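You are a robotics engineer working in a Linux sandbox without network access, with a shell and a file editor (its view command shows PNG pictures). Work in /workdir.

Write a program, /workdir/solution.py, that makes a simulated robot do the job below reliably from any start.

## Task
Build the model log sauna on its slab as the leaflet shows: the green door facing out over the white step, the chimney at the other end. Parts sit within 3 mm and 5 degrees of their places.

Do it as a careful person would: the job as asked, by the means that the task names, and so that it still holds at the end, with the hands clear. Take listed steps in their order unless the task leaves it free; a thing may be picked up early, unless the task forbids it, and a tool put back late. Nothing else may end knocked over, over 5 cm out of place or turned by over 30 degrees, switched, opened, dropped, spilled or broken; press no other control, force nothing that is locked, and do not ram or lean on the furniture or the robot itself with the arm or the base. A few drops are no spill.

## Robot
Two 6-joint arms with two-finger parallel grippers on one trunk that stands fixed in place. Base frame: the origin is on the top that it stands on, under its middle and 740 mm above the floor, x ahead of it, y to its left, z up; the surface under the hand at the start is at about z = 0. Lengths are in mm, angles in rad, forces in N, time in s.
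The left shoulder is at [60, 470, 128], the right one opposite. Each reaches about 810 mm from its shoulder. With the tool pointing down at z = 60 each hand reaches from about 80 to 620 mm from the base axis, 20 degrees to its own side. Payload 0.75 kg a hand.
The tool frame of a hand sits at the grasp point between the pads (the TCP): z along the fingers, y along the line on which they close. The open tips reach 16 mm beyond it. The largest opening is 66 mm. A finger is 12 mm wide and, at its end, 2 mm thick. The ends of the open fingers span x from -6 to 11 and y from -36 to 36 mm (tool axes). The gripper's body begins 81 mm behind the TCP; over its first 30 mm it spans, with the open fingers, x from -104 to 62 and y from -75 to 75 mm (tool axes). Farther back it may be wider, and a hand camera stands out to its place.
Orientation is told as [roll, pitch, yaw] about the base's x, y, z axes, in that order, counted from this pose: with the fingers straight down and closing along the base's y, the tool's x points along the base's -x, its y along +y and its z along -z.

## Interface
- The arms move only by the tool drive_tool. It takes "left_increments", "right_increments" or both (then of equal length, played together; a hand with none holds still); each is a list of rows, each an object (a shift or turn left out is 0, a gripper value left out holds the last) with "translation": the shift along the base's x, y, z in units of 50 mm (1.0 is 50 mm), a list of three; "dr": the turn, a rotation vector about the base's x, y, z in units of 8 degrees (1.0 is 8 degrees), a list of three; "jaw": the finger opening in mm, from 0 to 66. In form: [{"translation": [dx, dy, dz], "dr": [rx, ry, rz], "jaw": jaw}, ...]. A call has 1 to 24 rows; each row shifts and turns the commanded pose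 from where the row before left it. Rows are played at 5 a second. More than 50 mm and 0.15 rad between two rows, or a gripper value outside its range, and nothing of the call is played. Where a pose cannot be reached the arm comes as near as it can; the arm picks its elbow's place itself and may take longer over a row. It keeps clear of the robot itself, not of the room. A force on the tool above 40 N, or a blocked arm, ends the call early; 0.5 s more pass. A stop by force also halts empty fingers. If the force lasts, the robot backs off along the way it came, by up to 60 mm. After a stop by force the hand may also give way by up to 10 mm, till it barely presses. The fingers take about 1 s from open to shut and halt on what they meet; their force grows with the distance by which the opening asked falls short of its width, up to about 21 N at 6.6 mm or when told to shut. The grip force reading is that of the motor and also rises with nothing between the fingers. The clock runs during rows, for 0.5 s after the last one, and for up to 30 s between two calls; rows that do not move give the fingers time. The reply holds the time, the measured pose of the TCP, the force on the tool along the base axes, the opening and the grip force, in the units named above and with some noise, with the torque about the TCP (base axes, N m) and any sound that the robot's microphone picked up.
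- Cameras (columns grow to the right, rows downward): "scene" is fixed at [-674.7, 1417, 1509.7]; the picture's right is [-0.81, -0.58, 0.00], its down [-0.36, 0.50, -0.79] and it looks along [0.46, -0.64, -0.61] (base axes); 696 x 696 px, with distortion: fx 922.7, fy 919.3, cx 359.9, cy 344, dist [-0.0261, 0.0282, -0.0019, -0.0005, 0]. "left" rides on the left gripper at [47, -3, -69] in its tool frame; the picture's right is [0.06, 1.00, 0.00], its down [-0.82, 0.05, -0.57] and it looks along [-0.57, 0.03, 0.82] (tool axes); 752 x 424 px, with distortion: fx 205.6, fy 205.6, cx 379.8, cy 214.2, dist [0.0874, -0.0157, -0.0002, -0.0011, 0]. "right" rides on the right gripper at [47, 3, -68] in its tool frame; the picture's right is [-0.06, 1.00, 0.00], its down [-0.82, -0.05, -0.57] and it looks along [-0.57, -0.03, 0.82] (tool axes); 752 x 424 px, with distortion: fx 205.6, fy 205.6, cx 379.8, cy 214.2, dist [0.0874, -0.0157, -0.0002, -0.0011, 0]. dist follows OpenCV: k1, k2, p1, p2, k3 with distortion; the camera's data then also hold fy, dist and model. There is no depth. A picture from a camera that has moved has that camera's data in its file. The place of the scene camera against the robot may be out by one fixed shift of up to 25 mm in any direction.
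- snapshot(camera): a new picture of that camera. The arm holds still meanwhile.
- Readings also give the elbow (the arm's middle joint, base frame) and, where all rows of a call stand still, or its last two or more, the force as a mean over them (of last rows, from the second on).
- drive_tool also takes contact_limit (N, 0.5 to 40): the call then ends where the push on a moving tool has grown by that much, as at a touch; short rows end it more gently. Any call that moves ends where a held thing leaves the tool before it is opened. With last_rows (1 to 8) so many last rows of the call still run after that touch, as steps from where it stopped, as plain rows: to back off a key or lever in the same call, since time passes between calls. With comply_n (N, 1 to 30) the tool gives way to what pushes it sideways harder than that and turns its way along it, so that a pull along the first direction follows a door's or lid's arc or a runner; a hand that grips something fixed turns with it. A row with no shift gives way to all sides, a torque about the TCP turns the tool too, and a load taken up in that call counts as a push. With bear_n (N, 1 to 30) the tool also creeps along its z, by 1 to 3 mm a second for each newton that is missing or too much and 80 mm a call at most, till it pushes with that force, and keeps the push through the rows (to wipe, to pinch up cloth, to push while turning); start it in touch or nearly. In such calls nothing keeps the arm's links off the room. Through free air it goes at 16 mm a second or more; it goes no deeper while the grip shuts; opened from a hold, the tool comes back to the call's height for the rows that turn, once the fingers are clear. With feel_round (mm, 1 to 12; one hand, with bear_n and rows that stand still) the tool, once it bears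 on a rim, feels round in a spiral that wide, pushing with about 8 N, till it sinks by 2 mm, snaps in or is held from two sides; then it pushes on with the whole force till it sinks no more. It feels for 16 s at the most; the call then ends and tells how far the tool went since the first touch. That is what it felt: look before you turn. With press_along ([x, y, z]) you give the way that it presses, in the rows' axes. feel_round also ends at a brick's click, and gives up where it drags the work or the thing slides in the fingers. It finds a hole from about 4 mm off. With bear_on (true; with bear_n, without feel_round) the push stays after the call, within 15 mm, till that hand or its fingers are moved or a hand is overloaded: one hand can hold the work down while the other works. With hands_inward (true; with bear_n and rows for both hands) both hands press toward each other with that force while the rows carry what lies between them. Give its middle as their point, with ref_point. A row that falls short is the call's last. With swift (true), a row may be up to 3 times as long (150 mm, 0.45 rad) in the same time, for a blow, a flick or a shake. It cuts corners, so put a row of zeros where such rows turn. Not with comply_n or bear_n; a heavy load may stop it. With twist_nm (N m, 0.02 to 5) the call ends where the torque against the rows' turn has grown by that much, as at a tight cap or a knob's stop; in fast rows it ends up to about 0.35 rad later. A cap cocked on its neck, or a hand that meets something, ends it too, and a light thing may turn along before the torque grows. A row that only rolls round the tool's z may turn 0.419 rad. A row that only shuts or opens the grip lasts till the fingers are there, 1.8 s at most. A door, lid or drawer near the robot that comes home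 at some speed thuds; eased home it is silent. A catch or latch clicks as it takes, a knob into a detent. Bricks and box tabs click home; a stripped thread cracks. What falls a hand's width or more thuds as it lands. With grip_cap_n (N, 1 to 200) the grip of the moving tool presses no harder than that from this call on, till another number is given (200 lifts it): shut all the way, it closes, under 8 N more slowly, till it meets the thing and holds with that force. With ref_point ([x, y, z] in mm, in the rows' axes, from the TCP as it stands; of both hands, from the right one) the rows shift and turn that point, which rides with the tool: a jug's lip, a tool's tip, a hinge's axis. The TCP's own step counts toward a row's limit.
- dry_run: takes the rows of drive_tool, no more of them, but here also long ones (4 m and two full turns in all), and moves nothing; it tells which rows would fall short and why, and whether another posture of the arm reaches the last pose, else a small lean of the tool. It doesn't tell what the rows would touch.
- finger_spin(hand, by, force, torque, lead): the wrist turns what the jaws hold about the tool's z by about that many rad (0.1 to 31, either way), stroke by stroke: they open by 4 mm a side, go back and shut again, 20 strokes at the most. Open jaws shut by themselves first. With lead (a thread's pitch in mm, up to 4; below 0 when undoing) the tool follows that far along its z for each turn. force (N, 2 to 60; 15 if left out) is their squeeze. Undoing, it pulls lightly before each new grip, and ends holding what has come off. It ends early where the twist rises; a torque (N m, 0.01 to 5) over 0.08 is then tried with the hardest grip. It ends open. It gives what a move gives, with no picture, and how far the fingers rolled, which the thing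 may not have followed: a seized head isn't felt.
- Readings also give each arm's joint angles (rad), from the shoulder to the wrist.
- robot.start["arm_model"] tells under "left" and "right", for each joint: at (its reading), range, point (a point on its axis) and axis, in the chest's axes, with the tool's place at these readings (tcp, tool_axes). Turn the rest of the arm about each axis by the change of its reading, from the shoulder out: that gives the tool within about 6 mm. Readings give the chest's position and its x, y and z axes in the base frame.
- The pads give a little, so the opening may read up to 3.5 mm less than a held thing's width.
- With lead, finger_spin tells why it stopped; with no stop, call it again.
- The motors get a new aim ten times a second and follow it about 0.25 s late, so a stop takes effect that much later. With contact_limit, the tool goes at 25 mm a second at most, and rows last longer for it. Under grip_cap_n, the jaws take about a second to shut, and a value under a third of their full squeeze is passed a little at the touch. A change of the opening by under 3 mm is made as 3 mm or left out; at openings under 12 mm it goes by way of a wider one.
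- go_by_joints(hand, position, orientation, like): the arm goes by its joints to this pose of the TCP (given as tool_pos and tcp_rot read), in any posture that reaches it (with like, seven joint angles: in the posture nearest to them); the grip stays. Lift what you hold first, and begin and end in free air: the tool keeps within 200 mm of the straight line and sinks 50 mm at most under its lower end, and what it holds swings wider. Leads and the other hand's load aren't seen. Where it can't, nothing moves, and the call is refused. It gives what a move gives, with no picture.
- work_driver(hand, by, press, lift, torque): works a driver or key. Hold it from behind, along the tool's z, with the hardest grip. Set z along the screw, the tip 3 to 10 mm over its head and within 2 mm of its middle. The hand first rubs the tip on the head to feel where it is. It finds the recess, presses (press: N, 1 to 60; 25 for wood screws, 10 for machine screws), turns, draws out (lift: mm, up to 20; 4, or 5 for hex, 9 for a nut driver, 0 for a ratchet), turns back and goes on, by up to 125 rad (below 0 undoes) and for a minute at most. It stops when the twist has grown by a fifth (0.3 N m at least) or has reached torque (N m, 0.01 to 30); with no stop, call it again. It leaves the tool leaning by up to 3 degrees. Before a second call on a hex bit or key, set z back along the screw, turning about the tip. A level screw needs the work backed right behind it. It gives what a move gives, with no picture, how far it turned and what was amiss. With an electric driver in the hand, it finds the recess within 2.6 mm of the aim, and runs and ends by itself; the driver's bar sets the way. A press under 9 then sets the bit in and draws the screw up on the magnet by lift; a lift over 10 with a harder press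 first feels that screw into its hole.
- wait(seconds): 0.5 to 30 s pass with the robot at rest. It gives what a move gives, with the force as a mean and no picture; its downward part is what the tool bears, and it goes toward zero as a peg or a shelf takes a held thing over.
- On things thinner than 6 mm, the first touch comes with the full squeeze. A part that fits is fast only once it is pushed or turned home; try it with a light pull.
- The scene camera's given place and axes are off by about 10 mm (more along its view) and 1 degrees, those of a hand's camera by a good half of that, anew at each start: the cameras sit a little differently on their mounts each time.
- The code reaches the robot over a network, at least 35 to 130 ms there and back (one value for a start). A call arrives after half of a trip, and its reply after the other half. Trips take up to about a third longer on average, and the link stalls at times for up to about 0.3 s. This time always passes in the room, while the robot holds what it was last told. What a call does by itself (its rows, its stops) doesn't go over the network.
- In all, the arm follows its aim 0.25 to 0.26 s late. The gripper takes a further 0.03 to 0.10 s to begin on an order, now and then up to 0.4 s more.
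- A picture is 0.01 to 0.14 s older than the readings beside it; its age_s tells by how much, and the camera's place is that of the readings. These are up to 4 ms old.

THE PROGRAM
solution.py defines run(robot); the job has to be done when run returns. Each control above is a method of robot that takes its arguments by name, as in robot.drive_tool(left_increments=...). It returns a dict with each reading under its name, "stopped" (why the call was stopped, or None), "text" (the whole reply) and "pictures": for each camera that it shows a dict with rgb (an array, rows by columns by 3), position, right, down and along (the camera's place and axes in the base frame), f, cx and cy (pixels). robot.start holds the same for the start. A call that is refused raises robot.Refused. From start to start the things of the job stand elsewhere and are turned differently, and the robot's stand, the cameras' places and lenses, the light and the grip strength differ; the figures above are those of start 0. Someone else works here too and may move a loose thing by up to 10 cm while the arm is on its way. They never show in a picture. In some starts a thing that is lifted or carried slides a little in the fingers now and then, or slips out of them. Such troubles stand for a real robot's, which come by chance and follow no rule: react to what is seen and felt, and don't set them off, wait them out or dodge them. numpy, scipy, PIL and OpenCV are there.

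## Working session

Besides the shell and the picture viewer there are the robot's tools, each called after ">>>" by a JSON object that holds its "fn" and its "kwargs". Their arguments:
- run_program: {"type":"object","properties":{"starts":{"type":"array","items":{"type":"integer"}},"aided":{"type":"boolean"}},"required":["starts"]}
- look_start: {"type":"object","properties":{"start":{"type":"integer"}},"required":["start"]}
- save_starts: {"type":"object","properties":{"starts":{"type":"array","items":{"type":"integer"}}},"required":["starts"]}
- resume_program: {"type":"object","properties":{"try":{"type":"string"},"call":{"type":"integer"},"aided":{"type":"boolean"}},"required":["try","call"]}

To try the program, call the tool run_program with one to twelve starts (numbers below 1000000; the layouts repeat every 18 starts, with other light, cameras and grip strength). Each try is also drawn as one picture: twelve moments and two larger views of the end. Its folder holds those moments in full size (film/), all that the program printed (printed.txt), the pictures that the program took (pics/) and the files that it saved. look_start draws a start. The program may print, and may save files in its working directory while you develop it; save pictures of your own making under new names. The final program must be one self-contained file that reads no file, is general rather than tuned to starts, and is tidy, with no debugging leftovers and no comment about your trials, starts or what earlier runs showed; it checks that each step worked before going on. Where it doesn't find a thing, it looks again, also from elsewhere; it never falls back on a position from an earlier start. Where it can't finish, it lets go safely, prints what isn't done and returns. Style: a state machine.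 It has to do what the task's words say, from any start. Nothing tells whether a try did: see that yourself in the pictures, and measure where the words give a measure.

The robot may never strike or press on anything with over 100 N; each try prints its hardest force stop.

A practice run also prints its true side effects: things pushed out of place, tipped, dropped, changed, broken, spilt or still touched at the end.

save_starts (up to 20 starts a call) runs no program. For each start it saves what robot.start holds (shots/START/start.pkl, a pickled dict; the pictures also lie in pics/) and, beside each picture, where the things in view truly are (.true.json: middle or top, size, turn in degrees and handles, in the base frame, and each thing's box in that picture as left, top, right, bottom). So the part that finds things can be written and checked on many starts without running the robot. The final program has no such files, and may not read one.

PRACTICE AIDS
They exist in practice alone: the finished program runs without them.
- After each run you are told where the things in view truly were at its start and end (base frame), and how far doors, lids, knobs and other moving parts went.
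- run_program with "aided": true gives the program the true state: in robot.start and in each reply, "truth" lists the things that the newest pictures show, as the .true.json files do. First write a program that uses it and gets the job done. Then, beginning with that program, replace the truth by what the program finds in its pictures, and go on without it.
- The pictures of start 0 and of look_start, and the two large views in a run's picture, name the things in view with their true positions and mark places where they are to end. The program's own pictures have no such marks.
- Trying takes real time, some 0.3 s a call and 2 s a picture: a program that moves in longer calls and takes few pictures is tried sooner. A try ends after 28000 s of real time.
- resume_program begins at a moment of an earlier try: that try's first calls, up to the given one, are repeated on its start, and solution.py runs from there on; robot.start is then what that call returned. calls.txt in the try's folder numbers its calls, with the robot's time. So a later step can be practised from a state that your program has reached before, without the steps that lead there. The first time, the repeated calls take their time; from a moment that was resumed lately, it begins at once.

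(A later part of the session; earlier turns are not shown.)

View /workdir/v/scenes0.png

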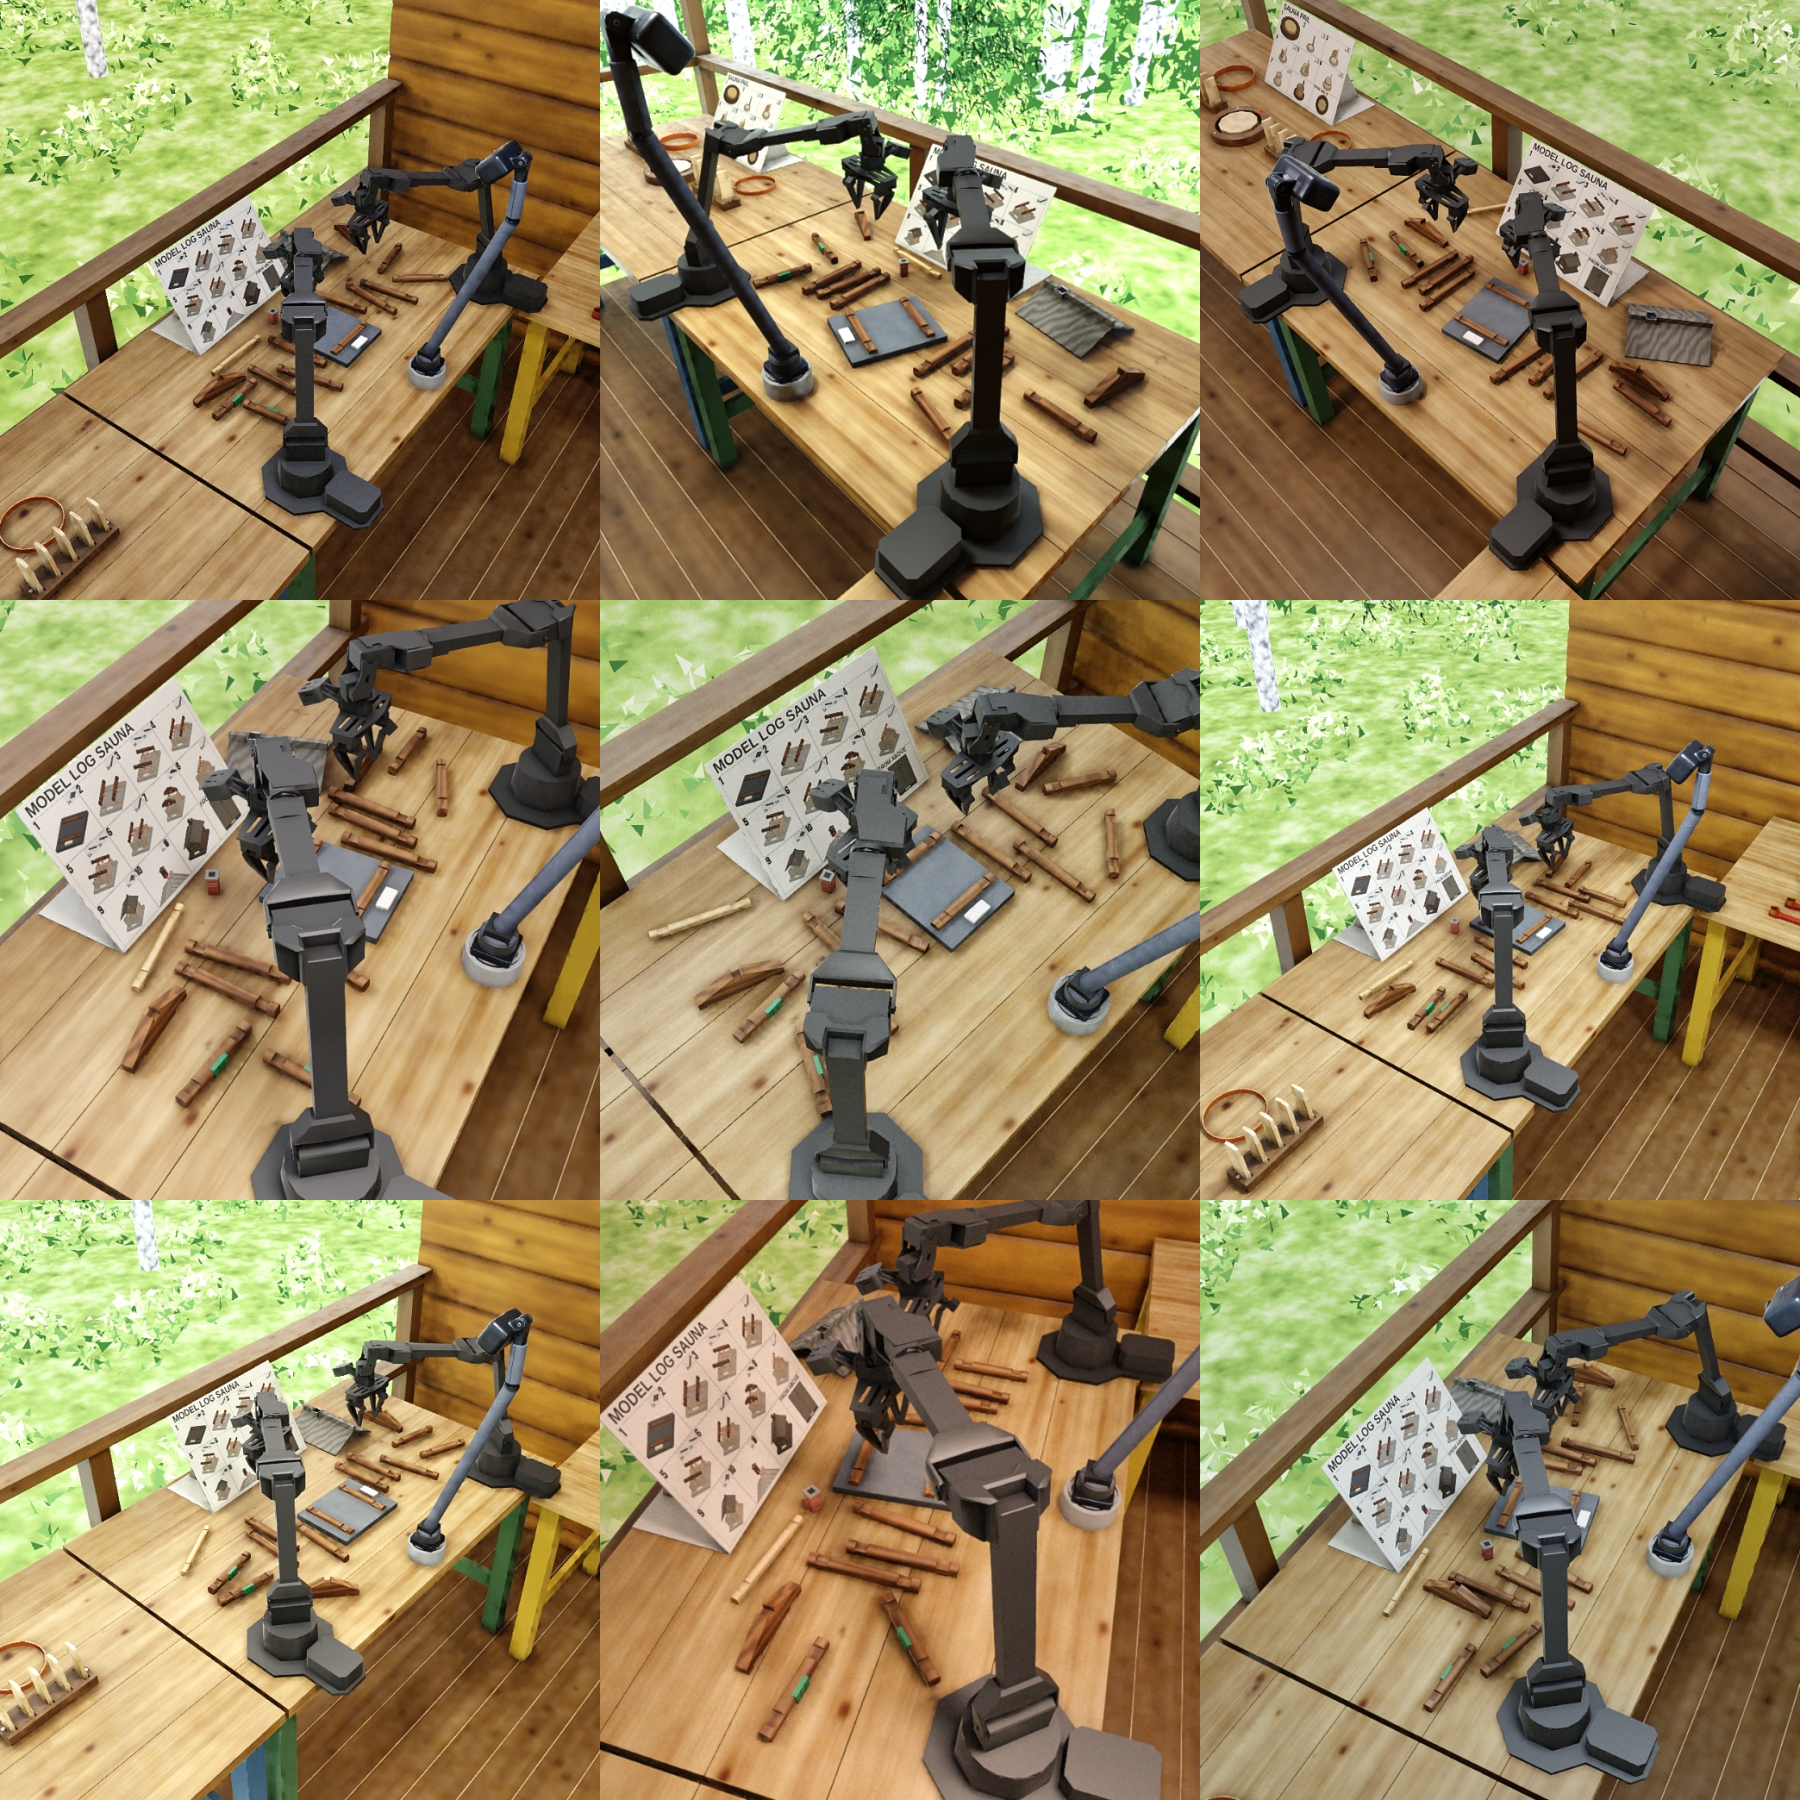

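```bash
cd /workdir; mkdir -p dev; cat > dev/base0.py <<'EOF'
import numpy as np, pickle, cv2
from scipy.spatial.transform import Rotation as Rot
R0=np.diag([-1.,1,-1])
def rotm(rpy): return Rot.from_euler('xyz',rpy).as_matrix()@R0
class Arm:
    def __init__(s,robot,hand):
        s.r=robot; s.h=hand; s.last=robot.start
        s.p=np.array(robot.start[hand+'_tool_pos'],float); s.R=rotm(robot.start[hand+'_tcp_rot'])
    def go(s,p,R=None,jaw=None,step=45,still=0,**kw):
        R=s.R if R is None else R
        p=np.array(p,float)
        rv=Rot.from_matrix(R@s.R.T).as_rotvec(); d=p-s.p
        n=int(max(1,np.ceil(np.linalg.norm(d)/step),np.ceil(np.linalg.norm(rv)/0.14)))
        rows=[dict(translation=list(d/n/50),dr=list(rv/n/np.radians(8))) for _ in range(n)]+[dict(translation=[0,0,0]) for _ in range(still)]
        if jaw is not None: rows[0]['jaw']=jaw
        for i in range(0,len(rows),24):
            s.last=s.r.drive_tool(**{s.h+'_increments':rows[i:i+24]},**kw)
        s.p=p; s.R=R
        o=s.last
        print(s.h,'cmd',np.round(p,1),np.round(Rot.from_matrix(R@R0.T).as_euler('xyz'),3),'got',o[s.h+'_tool_pos'],o[s.h+'_tcp_rot'],'F',o[s.h+'_contact_force'],o['stopped'],o['t'],list(o.get('pictures',{})))
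        return o
EOF
cat > dev/ex1.py <<'EOF'
def run(robot):
    L=Arm(robot,'left'); R=Arm(robot,'right')
    log=[]
    def snap(c):
        o=robot.snapshot(camera=c); log.append(o); return o
    print(robot.start.keys())
    o=L.go([330,130,250],rotm([0,-0.5,0])); print(o['text']); 
    o=snap('left'); print(o['text']); print(o.keys())
    R.go([270,-300,272],rotm([0,0,0]))
    for p in ([450,100,200],[470,20,200],[500,100,130],[500,0,130],[520,100,230],[520,0,230]):
        L.go(p,rotm([0,-0.75,0])); snap('left')
    L.go([330,30,200],rotm([0,0,0])); snap('left')
    L.go([330,30,120],rotm([0,0.3,0])); snap('left')
    L.go([270,30,100],rotm([0,0,0])); snap('left')
    L.go([270,70,70],rotm([0,0,0])); snap('left')
    L.go([400,70,70],rotm([0,0,0])); snap('left')
    L.go([460,70,100],rotm([0,0,0])); snap('left')
    L.go([460,240,100],rotm([0,0,0])); snap('left')
    L.go([470,300,60],rotm([0,0,0])); snap('left')
    L.go([400,370,100],rotm([0,0,0])); snap('left')
    L.go([440,370,100],rotm([0,0,0])); snap('left')
    L.go([350,370,70],rotm([0,0,0])); snap('left')
    L.go([280,370,70],rotm([0,0,0])); snap('left')
    R.go([500,-254,150],rotm([0,0,0])); snap('right')
    R.go([600,-254,150],rotm([0,0,0])); snap('right')
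    R.go([600,-180,120],rotm([0,0,0])); snap('right')
    snap('scene')
    pickle.dump(log,open('log.pkl','wb'))
EOF
cat dev/base0.py dev/ex1.py > solution.py
```

```text
(no output)
```

>>> {"fn": "run_program", "kwargs": {"starts": [0], "aided": true}}

```text
start 0: the program ran to its end; ended at 29 s after 46 calls; force stops 0; side effects: none; picture: runs/002_start0/film.png
truly, at the start (base frame, mm): slate slab middle [308.0, 8.0, 15.0], turned -90.0 degrees; long log middle [339.0, 133.0, 12.0], turned 1.0 degrees; long log middle [375.0, -120.0, 12.0], turned 6.0 degrees; door log middle [249.0, 363.0, 12.0], turned 6.0 degrees; short log middle [235.0, -362.0, 12.0], turned 37.0 degrees; long log middle [249.0, 196.0, 12.0], turned 12.0 degrees; long log middle [300.0, -189.0, 12.0], turned -8.0 degrees; door log middle [359.0, 375.0, 12.0], turned -90.0 degrees; short log middle [364.0, -402.0, 12.0], turned -81.0 degrees; long log middle [310.0, 261.0, 12.0], turned 0.0 degrees; long log middle [275.0, -250.0, 12.0], turned 5.0 degrees; gable middle [416.0, 371.0, 28.0], turned -103.0 degrees; gable middle [539.0, -430.0, 28.0], turned 158.0 degrees; ridge beam middle [470.0, 241.0, 9.0], turned -92.0 degrees; model roof middle [592.0, -254.0, 34.0], turned -93.0 degrees; model chimney middle [478.0, 63.0, 23.0], turned 79.0 degrees
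truly, at the end (base frame, mm): slate slab middle [308.0, 8.0, 15.0], turned -90.0 degrees; long log middle [339.0, 133.0, 12.0], turned 1.0 degrees; long log middle [375.0, -120.0, 12.0], turned 6.0 degrees; door log middle [249.0, 363.0, 12.0], turned 6.0 degrees; short log middle [235.0, -362.0, 12.0], turned 37.0 degrees; long log middle [249.0, 196.0, 12.0], turned 12.0 degrees; long log middle [300.0, -189.0, 12.0], turned -8.0 degrees; door log middle [359.0, 375.0, 12.0], turned -90.0 degrees; short log middle [364.0, -402.0, 12.0], turned -81.0 degrees; long log middle [310.0, 261.0, 12.0], turned 0.0 degrees; long log middle [275.0, -250.0, 12.0], turned 5.0 degrees; gable middle [416.0, 371.0, 28.0], turned -103.0 degrees; gable middle [539.0, -430.0, 28.0], turned 158.0 degrees; ridge beam middle [470.0, 241.0, 9.0], turned -92.0 degrees; model roof middle [592.0, -254.0, 34.0], turned -93.0 degrees; model chimney middle [478.0, 63.0, 23.0], turned 79.0 degrees
.75  0.  ] got [446.3, 101.7, 195.9] [0.017, -0.737, -0.024] F [-3.6, 4.1, -1.5] None 4.3 []
left cmd [470.  20. 200.] [ 0.   -0.75  0.  ] got [468.7, 22.5, 193.7] [0.014, -0.744, -0.021] F [-4.2, 6.6, -1.7] None 5.3 []
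left cmd [500. 100. 130.] [ 0.   -0.75  0.  ] got [497.9, 100.3, 116.7] [0.026, -0.731, -0.03] F [4.3, -5.4, 0.0] None 6.5 []
left cmd [500.   0. 130.] [ 0.   -0.75  0.  ] got [498.1, 3.5, 124.6] [0.014, -0.742, -0.021] F [-5.9, 7.1, -1.0] None 7.8 []
left cmd [520. 100. 230.] [ 0.   -0.75  0.  ] got [521.5, 95.1, 219.1] [0.016, -0.738, -0.021] F [5.8, -5.9, 2.2] None 9.2 []
left cmd [520.   0. 230.] [ 0.   -0.75  0.  ] got [520.6, 19.4, 228.0] [-0.003, -0.751, -0.009] F [-2.4, 2.6, 0.6] None 10.5 []
left cmd [330.  30. 200.] [0. 0. 0.] got [333.4, 48.8, 189.6] [0.007, -0.002, -0.002] F [5.1, -6.6, 2.0] None 12.3 []
left cmd [330.  30. 120.] [0.  0.3 0. ] got [330.2, 49.9, 123.4] [-0.009, 0.284, 0.005] F [0.0, -0.9, 1.2] None 13.6 []
left cmd [270.  30. 100.] [0. 0. 0.] got [269.3, 50.4, 93.5] [0.007, 0.012, -0.008] F [2.4, -6.0, 0.4] None 14.8 []
left cmd [270.  70.  70.] [0. 0. 0.] got [266.9, 91.3, 65.6] [0.009, 0.007, 0.002] F [2.8, -4.7, -1.1] None 16.1 []
left cmd [400.  70.  70.] [0. 0. 0.] got [395.8, 95.0, 68.1] [-0.002, 0.004, 0.005] F [-4.1, 4.8, -0.8] None 17.3 []
left cmd [460.  70. 100.] [0. 0. 0.] got [456.0, 92.9, 97.6] [-0.002, 0.007, 0.005] F [-5.6, 4.6, 0.1] None 18.3 []
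left cmd [460. 240. 100.] [0. 0. 0.] got [458.3, 260.7, 94.7] [-0.003, 0.018, 0.006] F [4.9, -2.9, -0.5] None 19.8 []
left cmd [470. 300.  60.] [0. 0. 0.] got [468.5, 321.4, 58.9] [-0.01, 0.01, 0.005] F [3.6, -1.6, -0.4] None 20.8 []
left cmd [400. 370. 100.] [0. 0. 0.] got [402.1, 388.3, 101.7] [-0.014, 0.009, 0.002] F [3.3, -2.0, 0.2] None 22.1 []
left cmd [440. 370. 100.] [0. 0. 0.] got [434.3, 390.4, 102.0] [-0.016, 0.01, 0.0] F [-2.9, 0.5, -0.9] None 22.9 []
left cmd [350. 370.  70.] [0. 0. 0.] got [350.0, 391.1, 72.3] [-0.014, 0.009, -0.002] F [2.9, -0.2, 0.0] None 24.1 []
left cmd [280. 370.  70.] [0. 0. 0.] got [281.2, 390.2, 74.0] [-0.016, 0.0, -0.002] F [2.9, -0.1, -0.4] None 25.2 []
right cmd [ 500. -254.  150.] [0. 0. 0.] got [493.8, -256.1, 150.7] [0.005, 0.012, 0.0] F [-6.9, -2.7, -0.8] None 27.0 []
right cmd [ 600. -254.  150.] [0. 0. 0.] got [579.3, -253.7, 146.3] [0.007, 0.012, -0.004] F [-4.4, -2.1, 0.0] None 28.4 []
right cmd [ 600. -180.  120.] [0. 0. 0.] got [581.1, -251.3, 140.2] [0.009, 0.012, -0.002] F [2.9, 0.7, 1.2] None 29.2 []
```

```bash
cd /workdir; ls runs/002_start0 runs/002_start0/pics; head -c 5000 runs/002_start0/printed.txt; head -20 runs/002_start0/calls.txt
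```

```text
runs/002_start0:
calls.txt
film
film.png
log.pkl
pics
printed.txt
solution.py

runs/002_start0/pics:
000_left.json
000_left.png
000_right.json
000_right.png
000_scene.json
000_scene.png
002_left.json
002_left.png
005_left.json
005_left.png
008_left.json
008_left.png
010_left.json
010_left.png
012_left.json
012_left.png
014_left.json
014_left.png
017_left.json
017_left.png
019_left.json
019_left.png
021_left.json
021_left.png
023_left.json
023_left.png
026_left.json
026_left.png
028_left.json
028_left.png
030_left.json
030_left.png
032_left.json
032_left.png
034_left.json
034_left.png
037_left.json
037_left.png
039_left.json
039_left.png
041_left.json
041_left.png
043_left.json
043_left.png
045_right.json
045_right.png
048_right.json
048_right.png
050_right.json
050_right.png
051_scene.json
051_scene.png
dict_keys(['stopped', 'text', 't', 'left_tool_pos', 'left_tcp_rot', 'left_contact_force', 'left_moment', 'left_gripper_width', 'left_finger_force', 'left_joint angles', 'left_elbow', 'right_tool_pos', 'right_tcp_rot', 'right_contact_force', 'right_moment', 'right_gripper_width', 'right_finger_force', 'right_joint angles', 'right_elbow', 'chest position', 'chest axes', 'truth', 'pictures', 'arm_model'])
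left cmd [330. 130. 250.] [ 0.  -0.5  0. ] got [330.8, 127.7, 245.7] [0.007, -0.49, -0.016] F [2.0, -4.6, 1.7] None 1.5 []
t: 1.5
left_tool_pos: [330.8, 127.7, 245.7]
left_tcp_rot: [0.007, -0.49, -0.016]
left_contact_force: [2.0, -4.6, 1.7]
left_moment: [0.05, 0.06, -0.02]
left_gripper_width: 65.9
left_finger_force: 0.1
left_joint angles: [1.094, 0.086, 0.0, 1.484, -0.442, 1.354, 1.127]
left_elbow: [99.1, 393.9, 422.1]
right_tool_pos: [268.0, -107.7, 272.4]
right_tcp_rot: [-0.018, 0.012, 0.007]
right_contact_force: [0.6, -1.1, -1.2]
right_moment: [0.04, -0.01, -0.02]
right_gripper_width: 65.9
right_finger_force: 0.1
right_joint angles: [1.049, 0.243, 0.0, 1.103, 0.002, 1.819, 1.042]
right_elbow: [125.0, -358.2, 405.0]
left joints allow a turn about the tool's z of: [4.189, -1.92]
chest position: [0.1, -0.0, 128.2]
chest axes: [[1.0, 0.0, 0.0], [0.0, 1.0, 0.0], [0.0, 0.0, 1.0]]
taken
dict_keys(['stopped', 'text', 'taken', 'truth', 'pictures'])
right cmd [ 270. -300.  272.] [0. 0. 0.] got [271.6, -298.3, 277.9] [0.009, 0.004, 0.0] F [1.7, 2.9, 1.5] None 3.1 []
left cmd [450. 100. 200.] [ 0.   -0.75  0.  ] got [446.3, 101.7, 195.9] [0.017, -0.737, -0.024] F [-3.6, 4.1, -1.5] None 4.3 []
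left cmd [470.  20. 200.] [ 0.   -0.75  0.  ] got [468.7, 22.5, 193.7] [0.014, -0.744, -0.021] F [-4.2, 6.6, -1.7] None 5.3 []
left cmd [500. 100. 130.] [ 0.   -0.75  0.  ] got [497.9, 100.3, 116.7] [0.026, -0.731, -0.03] F [4.3, -5.4, 0.0] None 6.5 []
left cmd [500.   0. 130.] [ 0.   -0.75  0.  ] got [498.1, 3.5, 124.6] [0.014, -0.742, -0.021] F [-5.9, 7.1, -1.0] None 7.8 []
left cmd [520. 100. 230.] [ 0.   -0.75  0.  ] got [521.5, 95.1, 219.1] [0.016, -0.738, -0.021] F [5.8, -5.9, 2.2] None 9.2 []
left cmd [520.   0. 230.] [ 0.   -0.75  0.  ] got [520.6, 19.4, 228.0] [-0.003, -0.751, -0.009] F [-2.4, 2.6, 0.6] None 10.5 []
left cmd [330.  30. 200.] [0. 0. 0.] got [333.4, 48.8, 189.6] [0.007, -0.002, -0.002] F [5.1, -6.6, 2.0] None 12.3 []
left cmd [330.  30. 120.] [0.  0.3 0. ] got [330.2, 49.9, 123.4] [-0.009, 0.284, 0.005] F [0.0, -0.9, 1.2] None 13.6 []
left cmd [270.  30. 100.] [0. 0. 0.] got [269.3, 50.4, 93.5] [0.007, 0.012, -0.008] F [2.4, -6.0, 0.4] None 14.8 []
left cmd [270.  70.  70.] [0. 0. 0.] got [266.9, 91.3, 65.6] [0.009, 0.007, 0.002] F [2.8, -4.7, -1.1] None 16.1 []
left cmd [400.  70.  70.] [0. 0. 0.] got [395.8, 95.0, 68.1] [-0.002, 0.004, 0.005] F [-4.1, 4.8, -0.8] None 17.3 []
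left cmd [460.  70. 100.] [0. 0. 0.] got [456.0, 92.9, 97.6] [-0.002, 0.007, 0.005] F [-5.6, 4.6, 0.1] None 18.3 []
left cmd [460. 240. 100.] [0. 0. 0.] got [458.3, 260.7, 94.7] [-0.003, 0.018, 0.006] F [4.9, -2.9, -0.5] None 19.8 []
left cmd [470. 300.  60.] [0. 0. 0.] got [468.5, 321.4, 58.9] [-0.01, 0.01, 0.005] F [3.6, -1.6, -0.4] None 20.8 []
left cmd [400. 370. 100.] [0. 0. 0.] got [402.1, 388.3, 101.7] [-0.014, 0.009, 0.002] F [3.3, -2.0, 0.2] None 22.1 []
left cmd [440. 370. 100.] [0. 0. 0.] got [434.3, 390.4, 102.0] [-0.016, 0.01, 0.0] F [-2.9, 0.5, -0.9] None 22.9 []
left cmd [350. 370.  70.] [0. 0. 0.] got [350.0, 391.1, 72.3] [-0.014, 0.009, -0.002] F [2.9, -0.2, 0.0] None 24.1 []
left cmd [280. 370.  70.] [0. 0. 0.] got [281.2, 390.2, 74.0] [-0.016, 0.0, -0.002] F [2.9, -0.1, -0.4] None 25.2 []
right cmd [ 500. -254.  150.] [0. 0. 0.] got [493.8, -256.1, 150.7] [0.005, 0.012, 0.0] F [-6.9, -2.7, -0.8] None 27.0 []
right cmd [ 600. -254.  150.] [0. 0. 0.] got [579.3, -253.7, 146.3] [0.007, 0.012, -0.004] F [-4.4, -2.1, 0.0] None 28.4 []
right cmd [ 600. -180.  120.] [0. 0. 0.] got [581.1, -251.3, 140.2] [0.009, 0.012, -0.002] F [2.9, 0.7, 1.2] None 29.2 []
1 1.5 s drive_tool
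2 1.5 s snapshot
3 3.1 s drive_tool
4 4.3 s drive_tool
5 4.3 s snapshot
6 5.3 s drive_tool
7 5.4 s snapshot
8 6.5 s drive_tool
9 6.6 s snapshot
10 7.8 s drive_tool
11 7.8 s snapshot
12 9.2 s drive_tool
13 9.2 s snapshot
14 10.5 s drive_tool
15 10.5 s snapshot
16 12.3 s drive_tool
17 12.4 s snapshot
18 13.6 s drive_tool
19 13.6 s snapshot
20 14.8 s drive_tool
```

View /workdir/runs/002_start0/film.png

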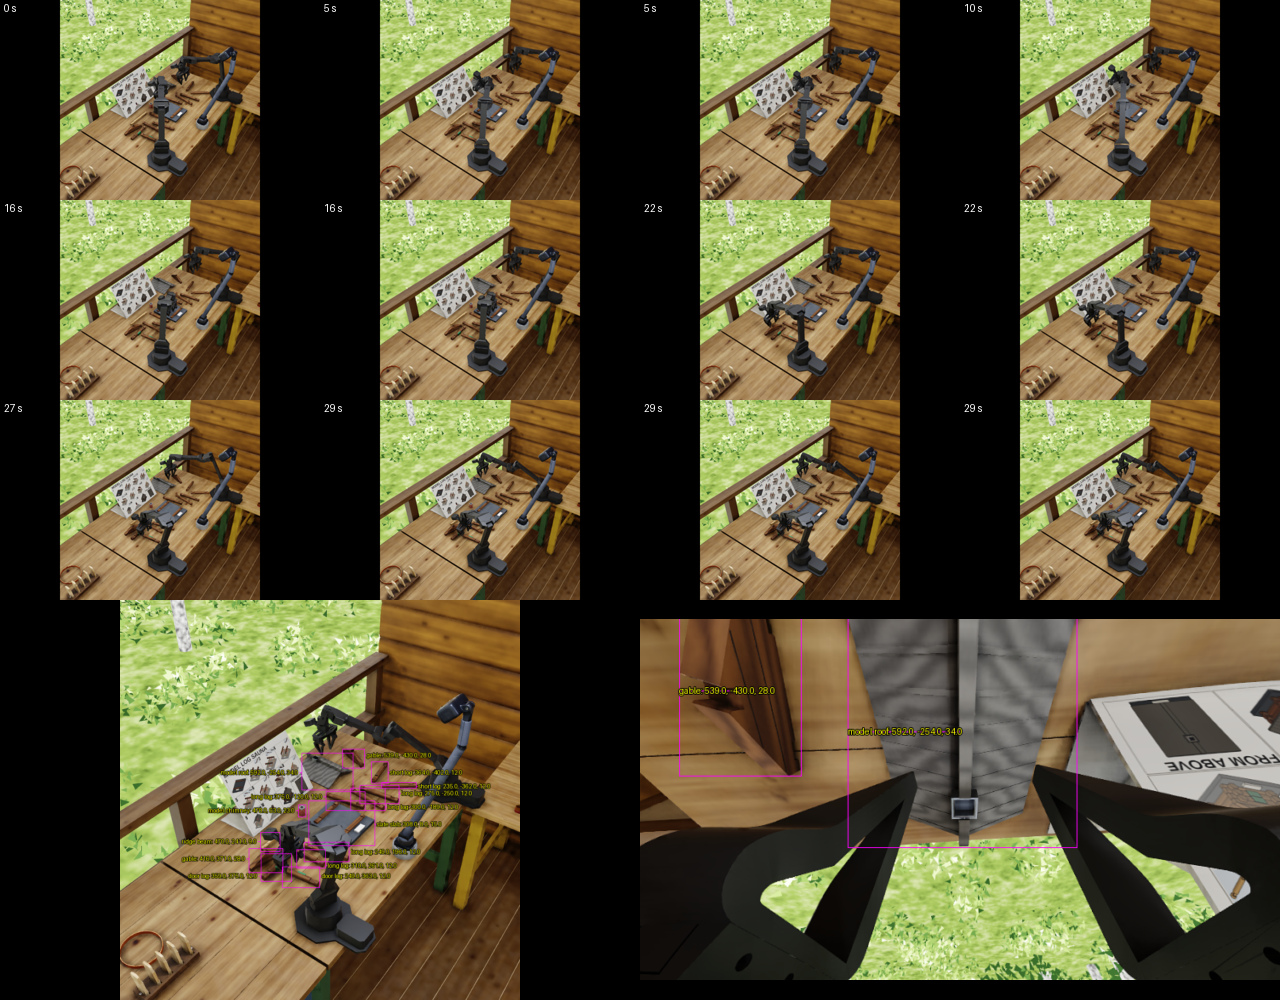

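```bash
cd /workdir; cat > dev/mont.py <<'EOF'
import sys,cv2,numpy as np
# usage: mont.py out cols scale [rot] files...
out=sys.argv[1]; cols=int(sys.argv[2]); sc=float(sys.argv[3]); files=sys.argv[4:]
rot=False
if files[0]=='rot': rot=True; files=files[1:]
ims=[]
for f in files:
    i=cv2.imread(f)
    if rot: i=i[::-1,::-1]
    i=cv2.resize(i,None,fx=sc,fy=sc,interpolation=cv2.INTER_CUBIC if sc>=1 else cv2.INTER_AREA)
    cv2.putText(i,f.split('/')[-1],(5,18),0,0.6,(0,255,255),1)
    ims.append(i)
h=max(i.shape[0] for i in ims); w=max(i.shape[1] for i in ims)
rows=-(-len(ims)//cols)
M=np.zeros((rows*h,cols*w,3),np.uint8)
for k,i in enumerate(ims): M[k//cols*h:k//cols*h+i.shape[0],k%cols*w:k%cols*w+i.shape[1]]=i
cv2.imwrite(out,M)
EOF
P=runs/002_start0/pics; python3 dev/mont.py v/a.png 2 1.25 rot $P/005_left.png $P/008_left.png $P/010_left.png $P/012_left.png $P/014_left.png $P/017_left.png
```

```text
(no output)
```

View /workdir/v/a.png

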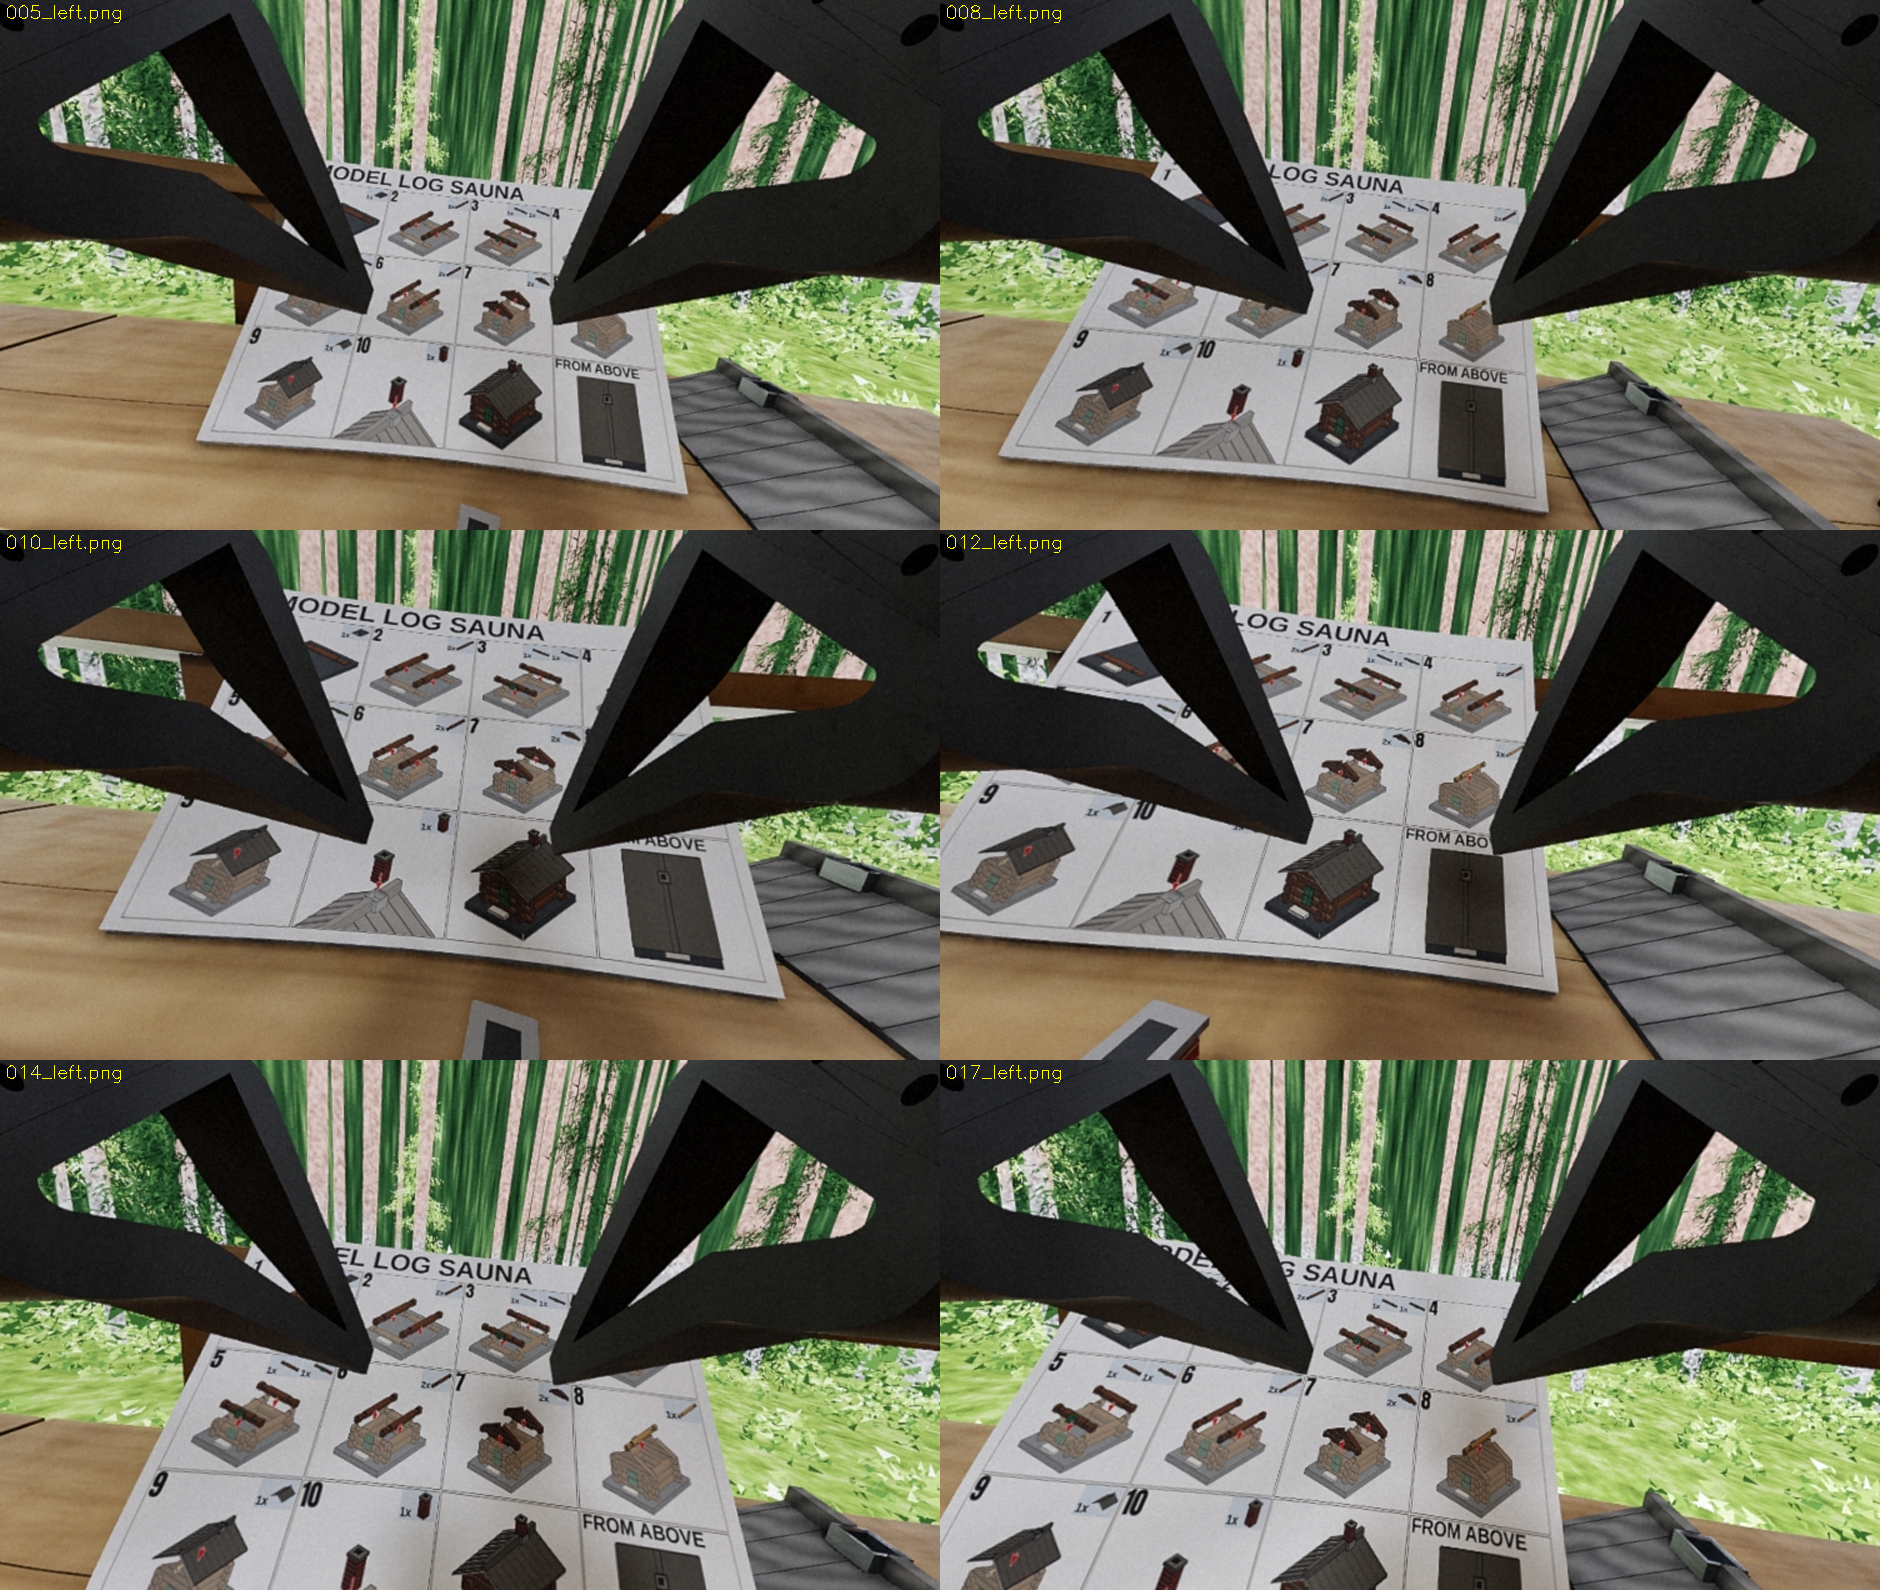

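```bash
cd /workdir; P=runs/002_start0/pics; python3 dev/mont.py v/a.png 2 1.25 $P/019_left.png $P/021_left.png $P/023_left.png $P/026_left.png $P/028_left.png $P/030_left.png;  python3 dev/mont.py v/b.png 2 1.25 $P/032_left.png $P/034_left.png $P/037_left.png $P/039_left.png $P/041_left.png $P/043_left.png $P/045_right.png $P/048_right.png
```

```text
(no output)
```

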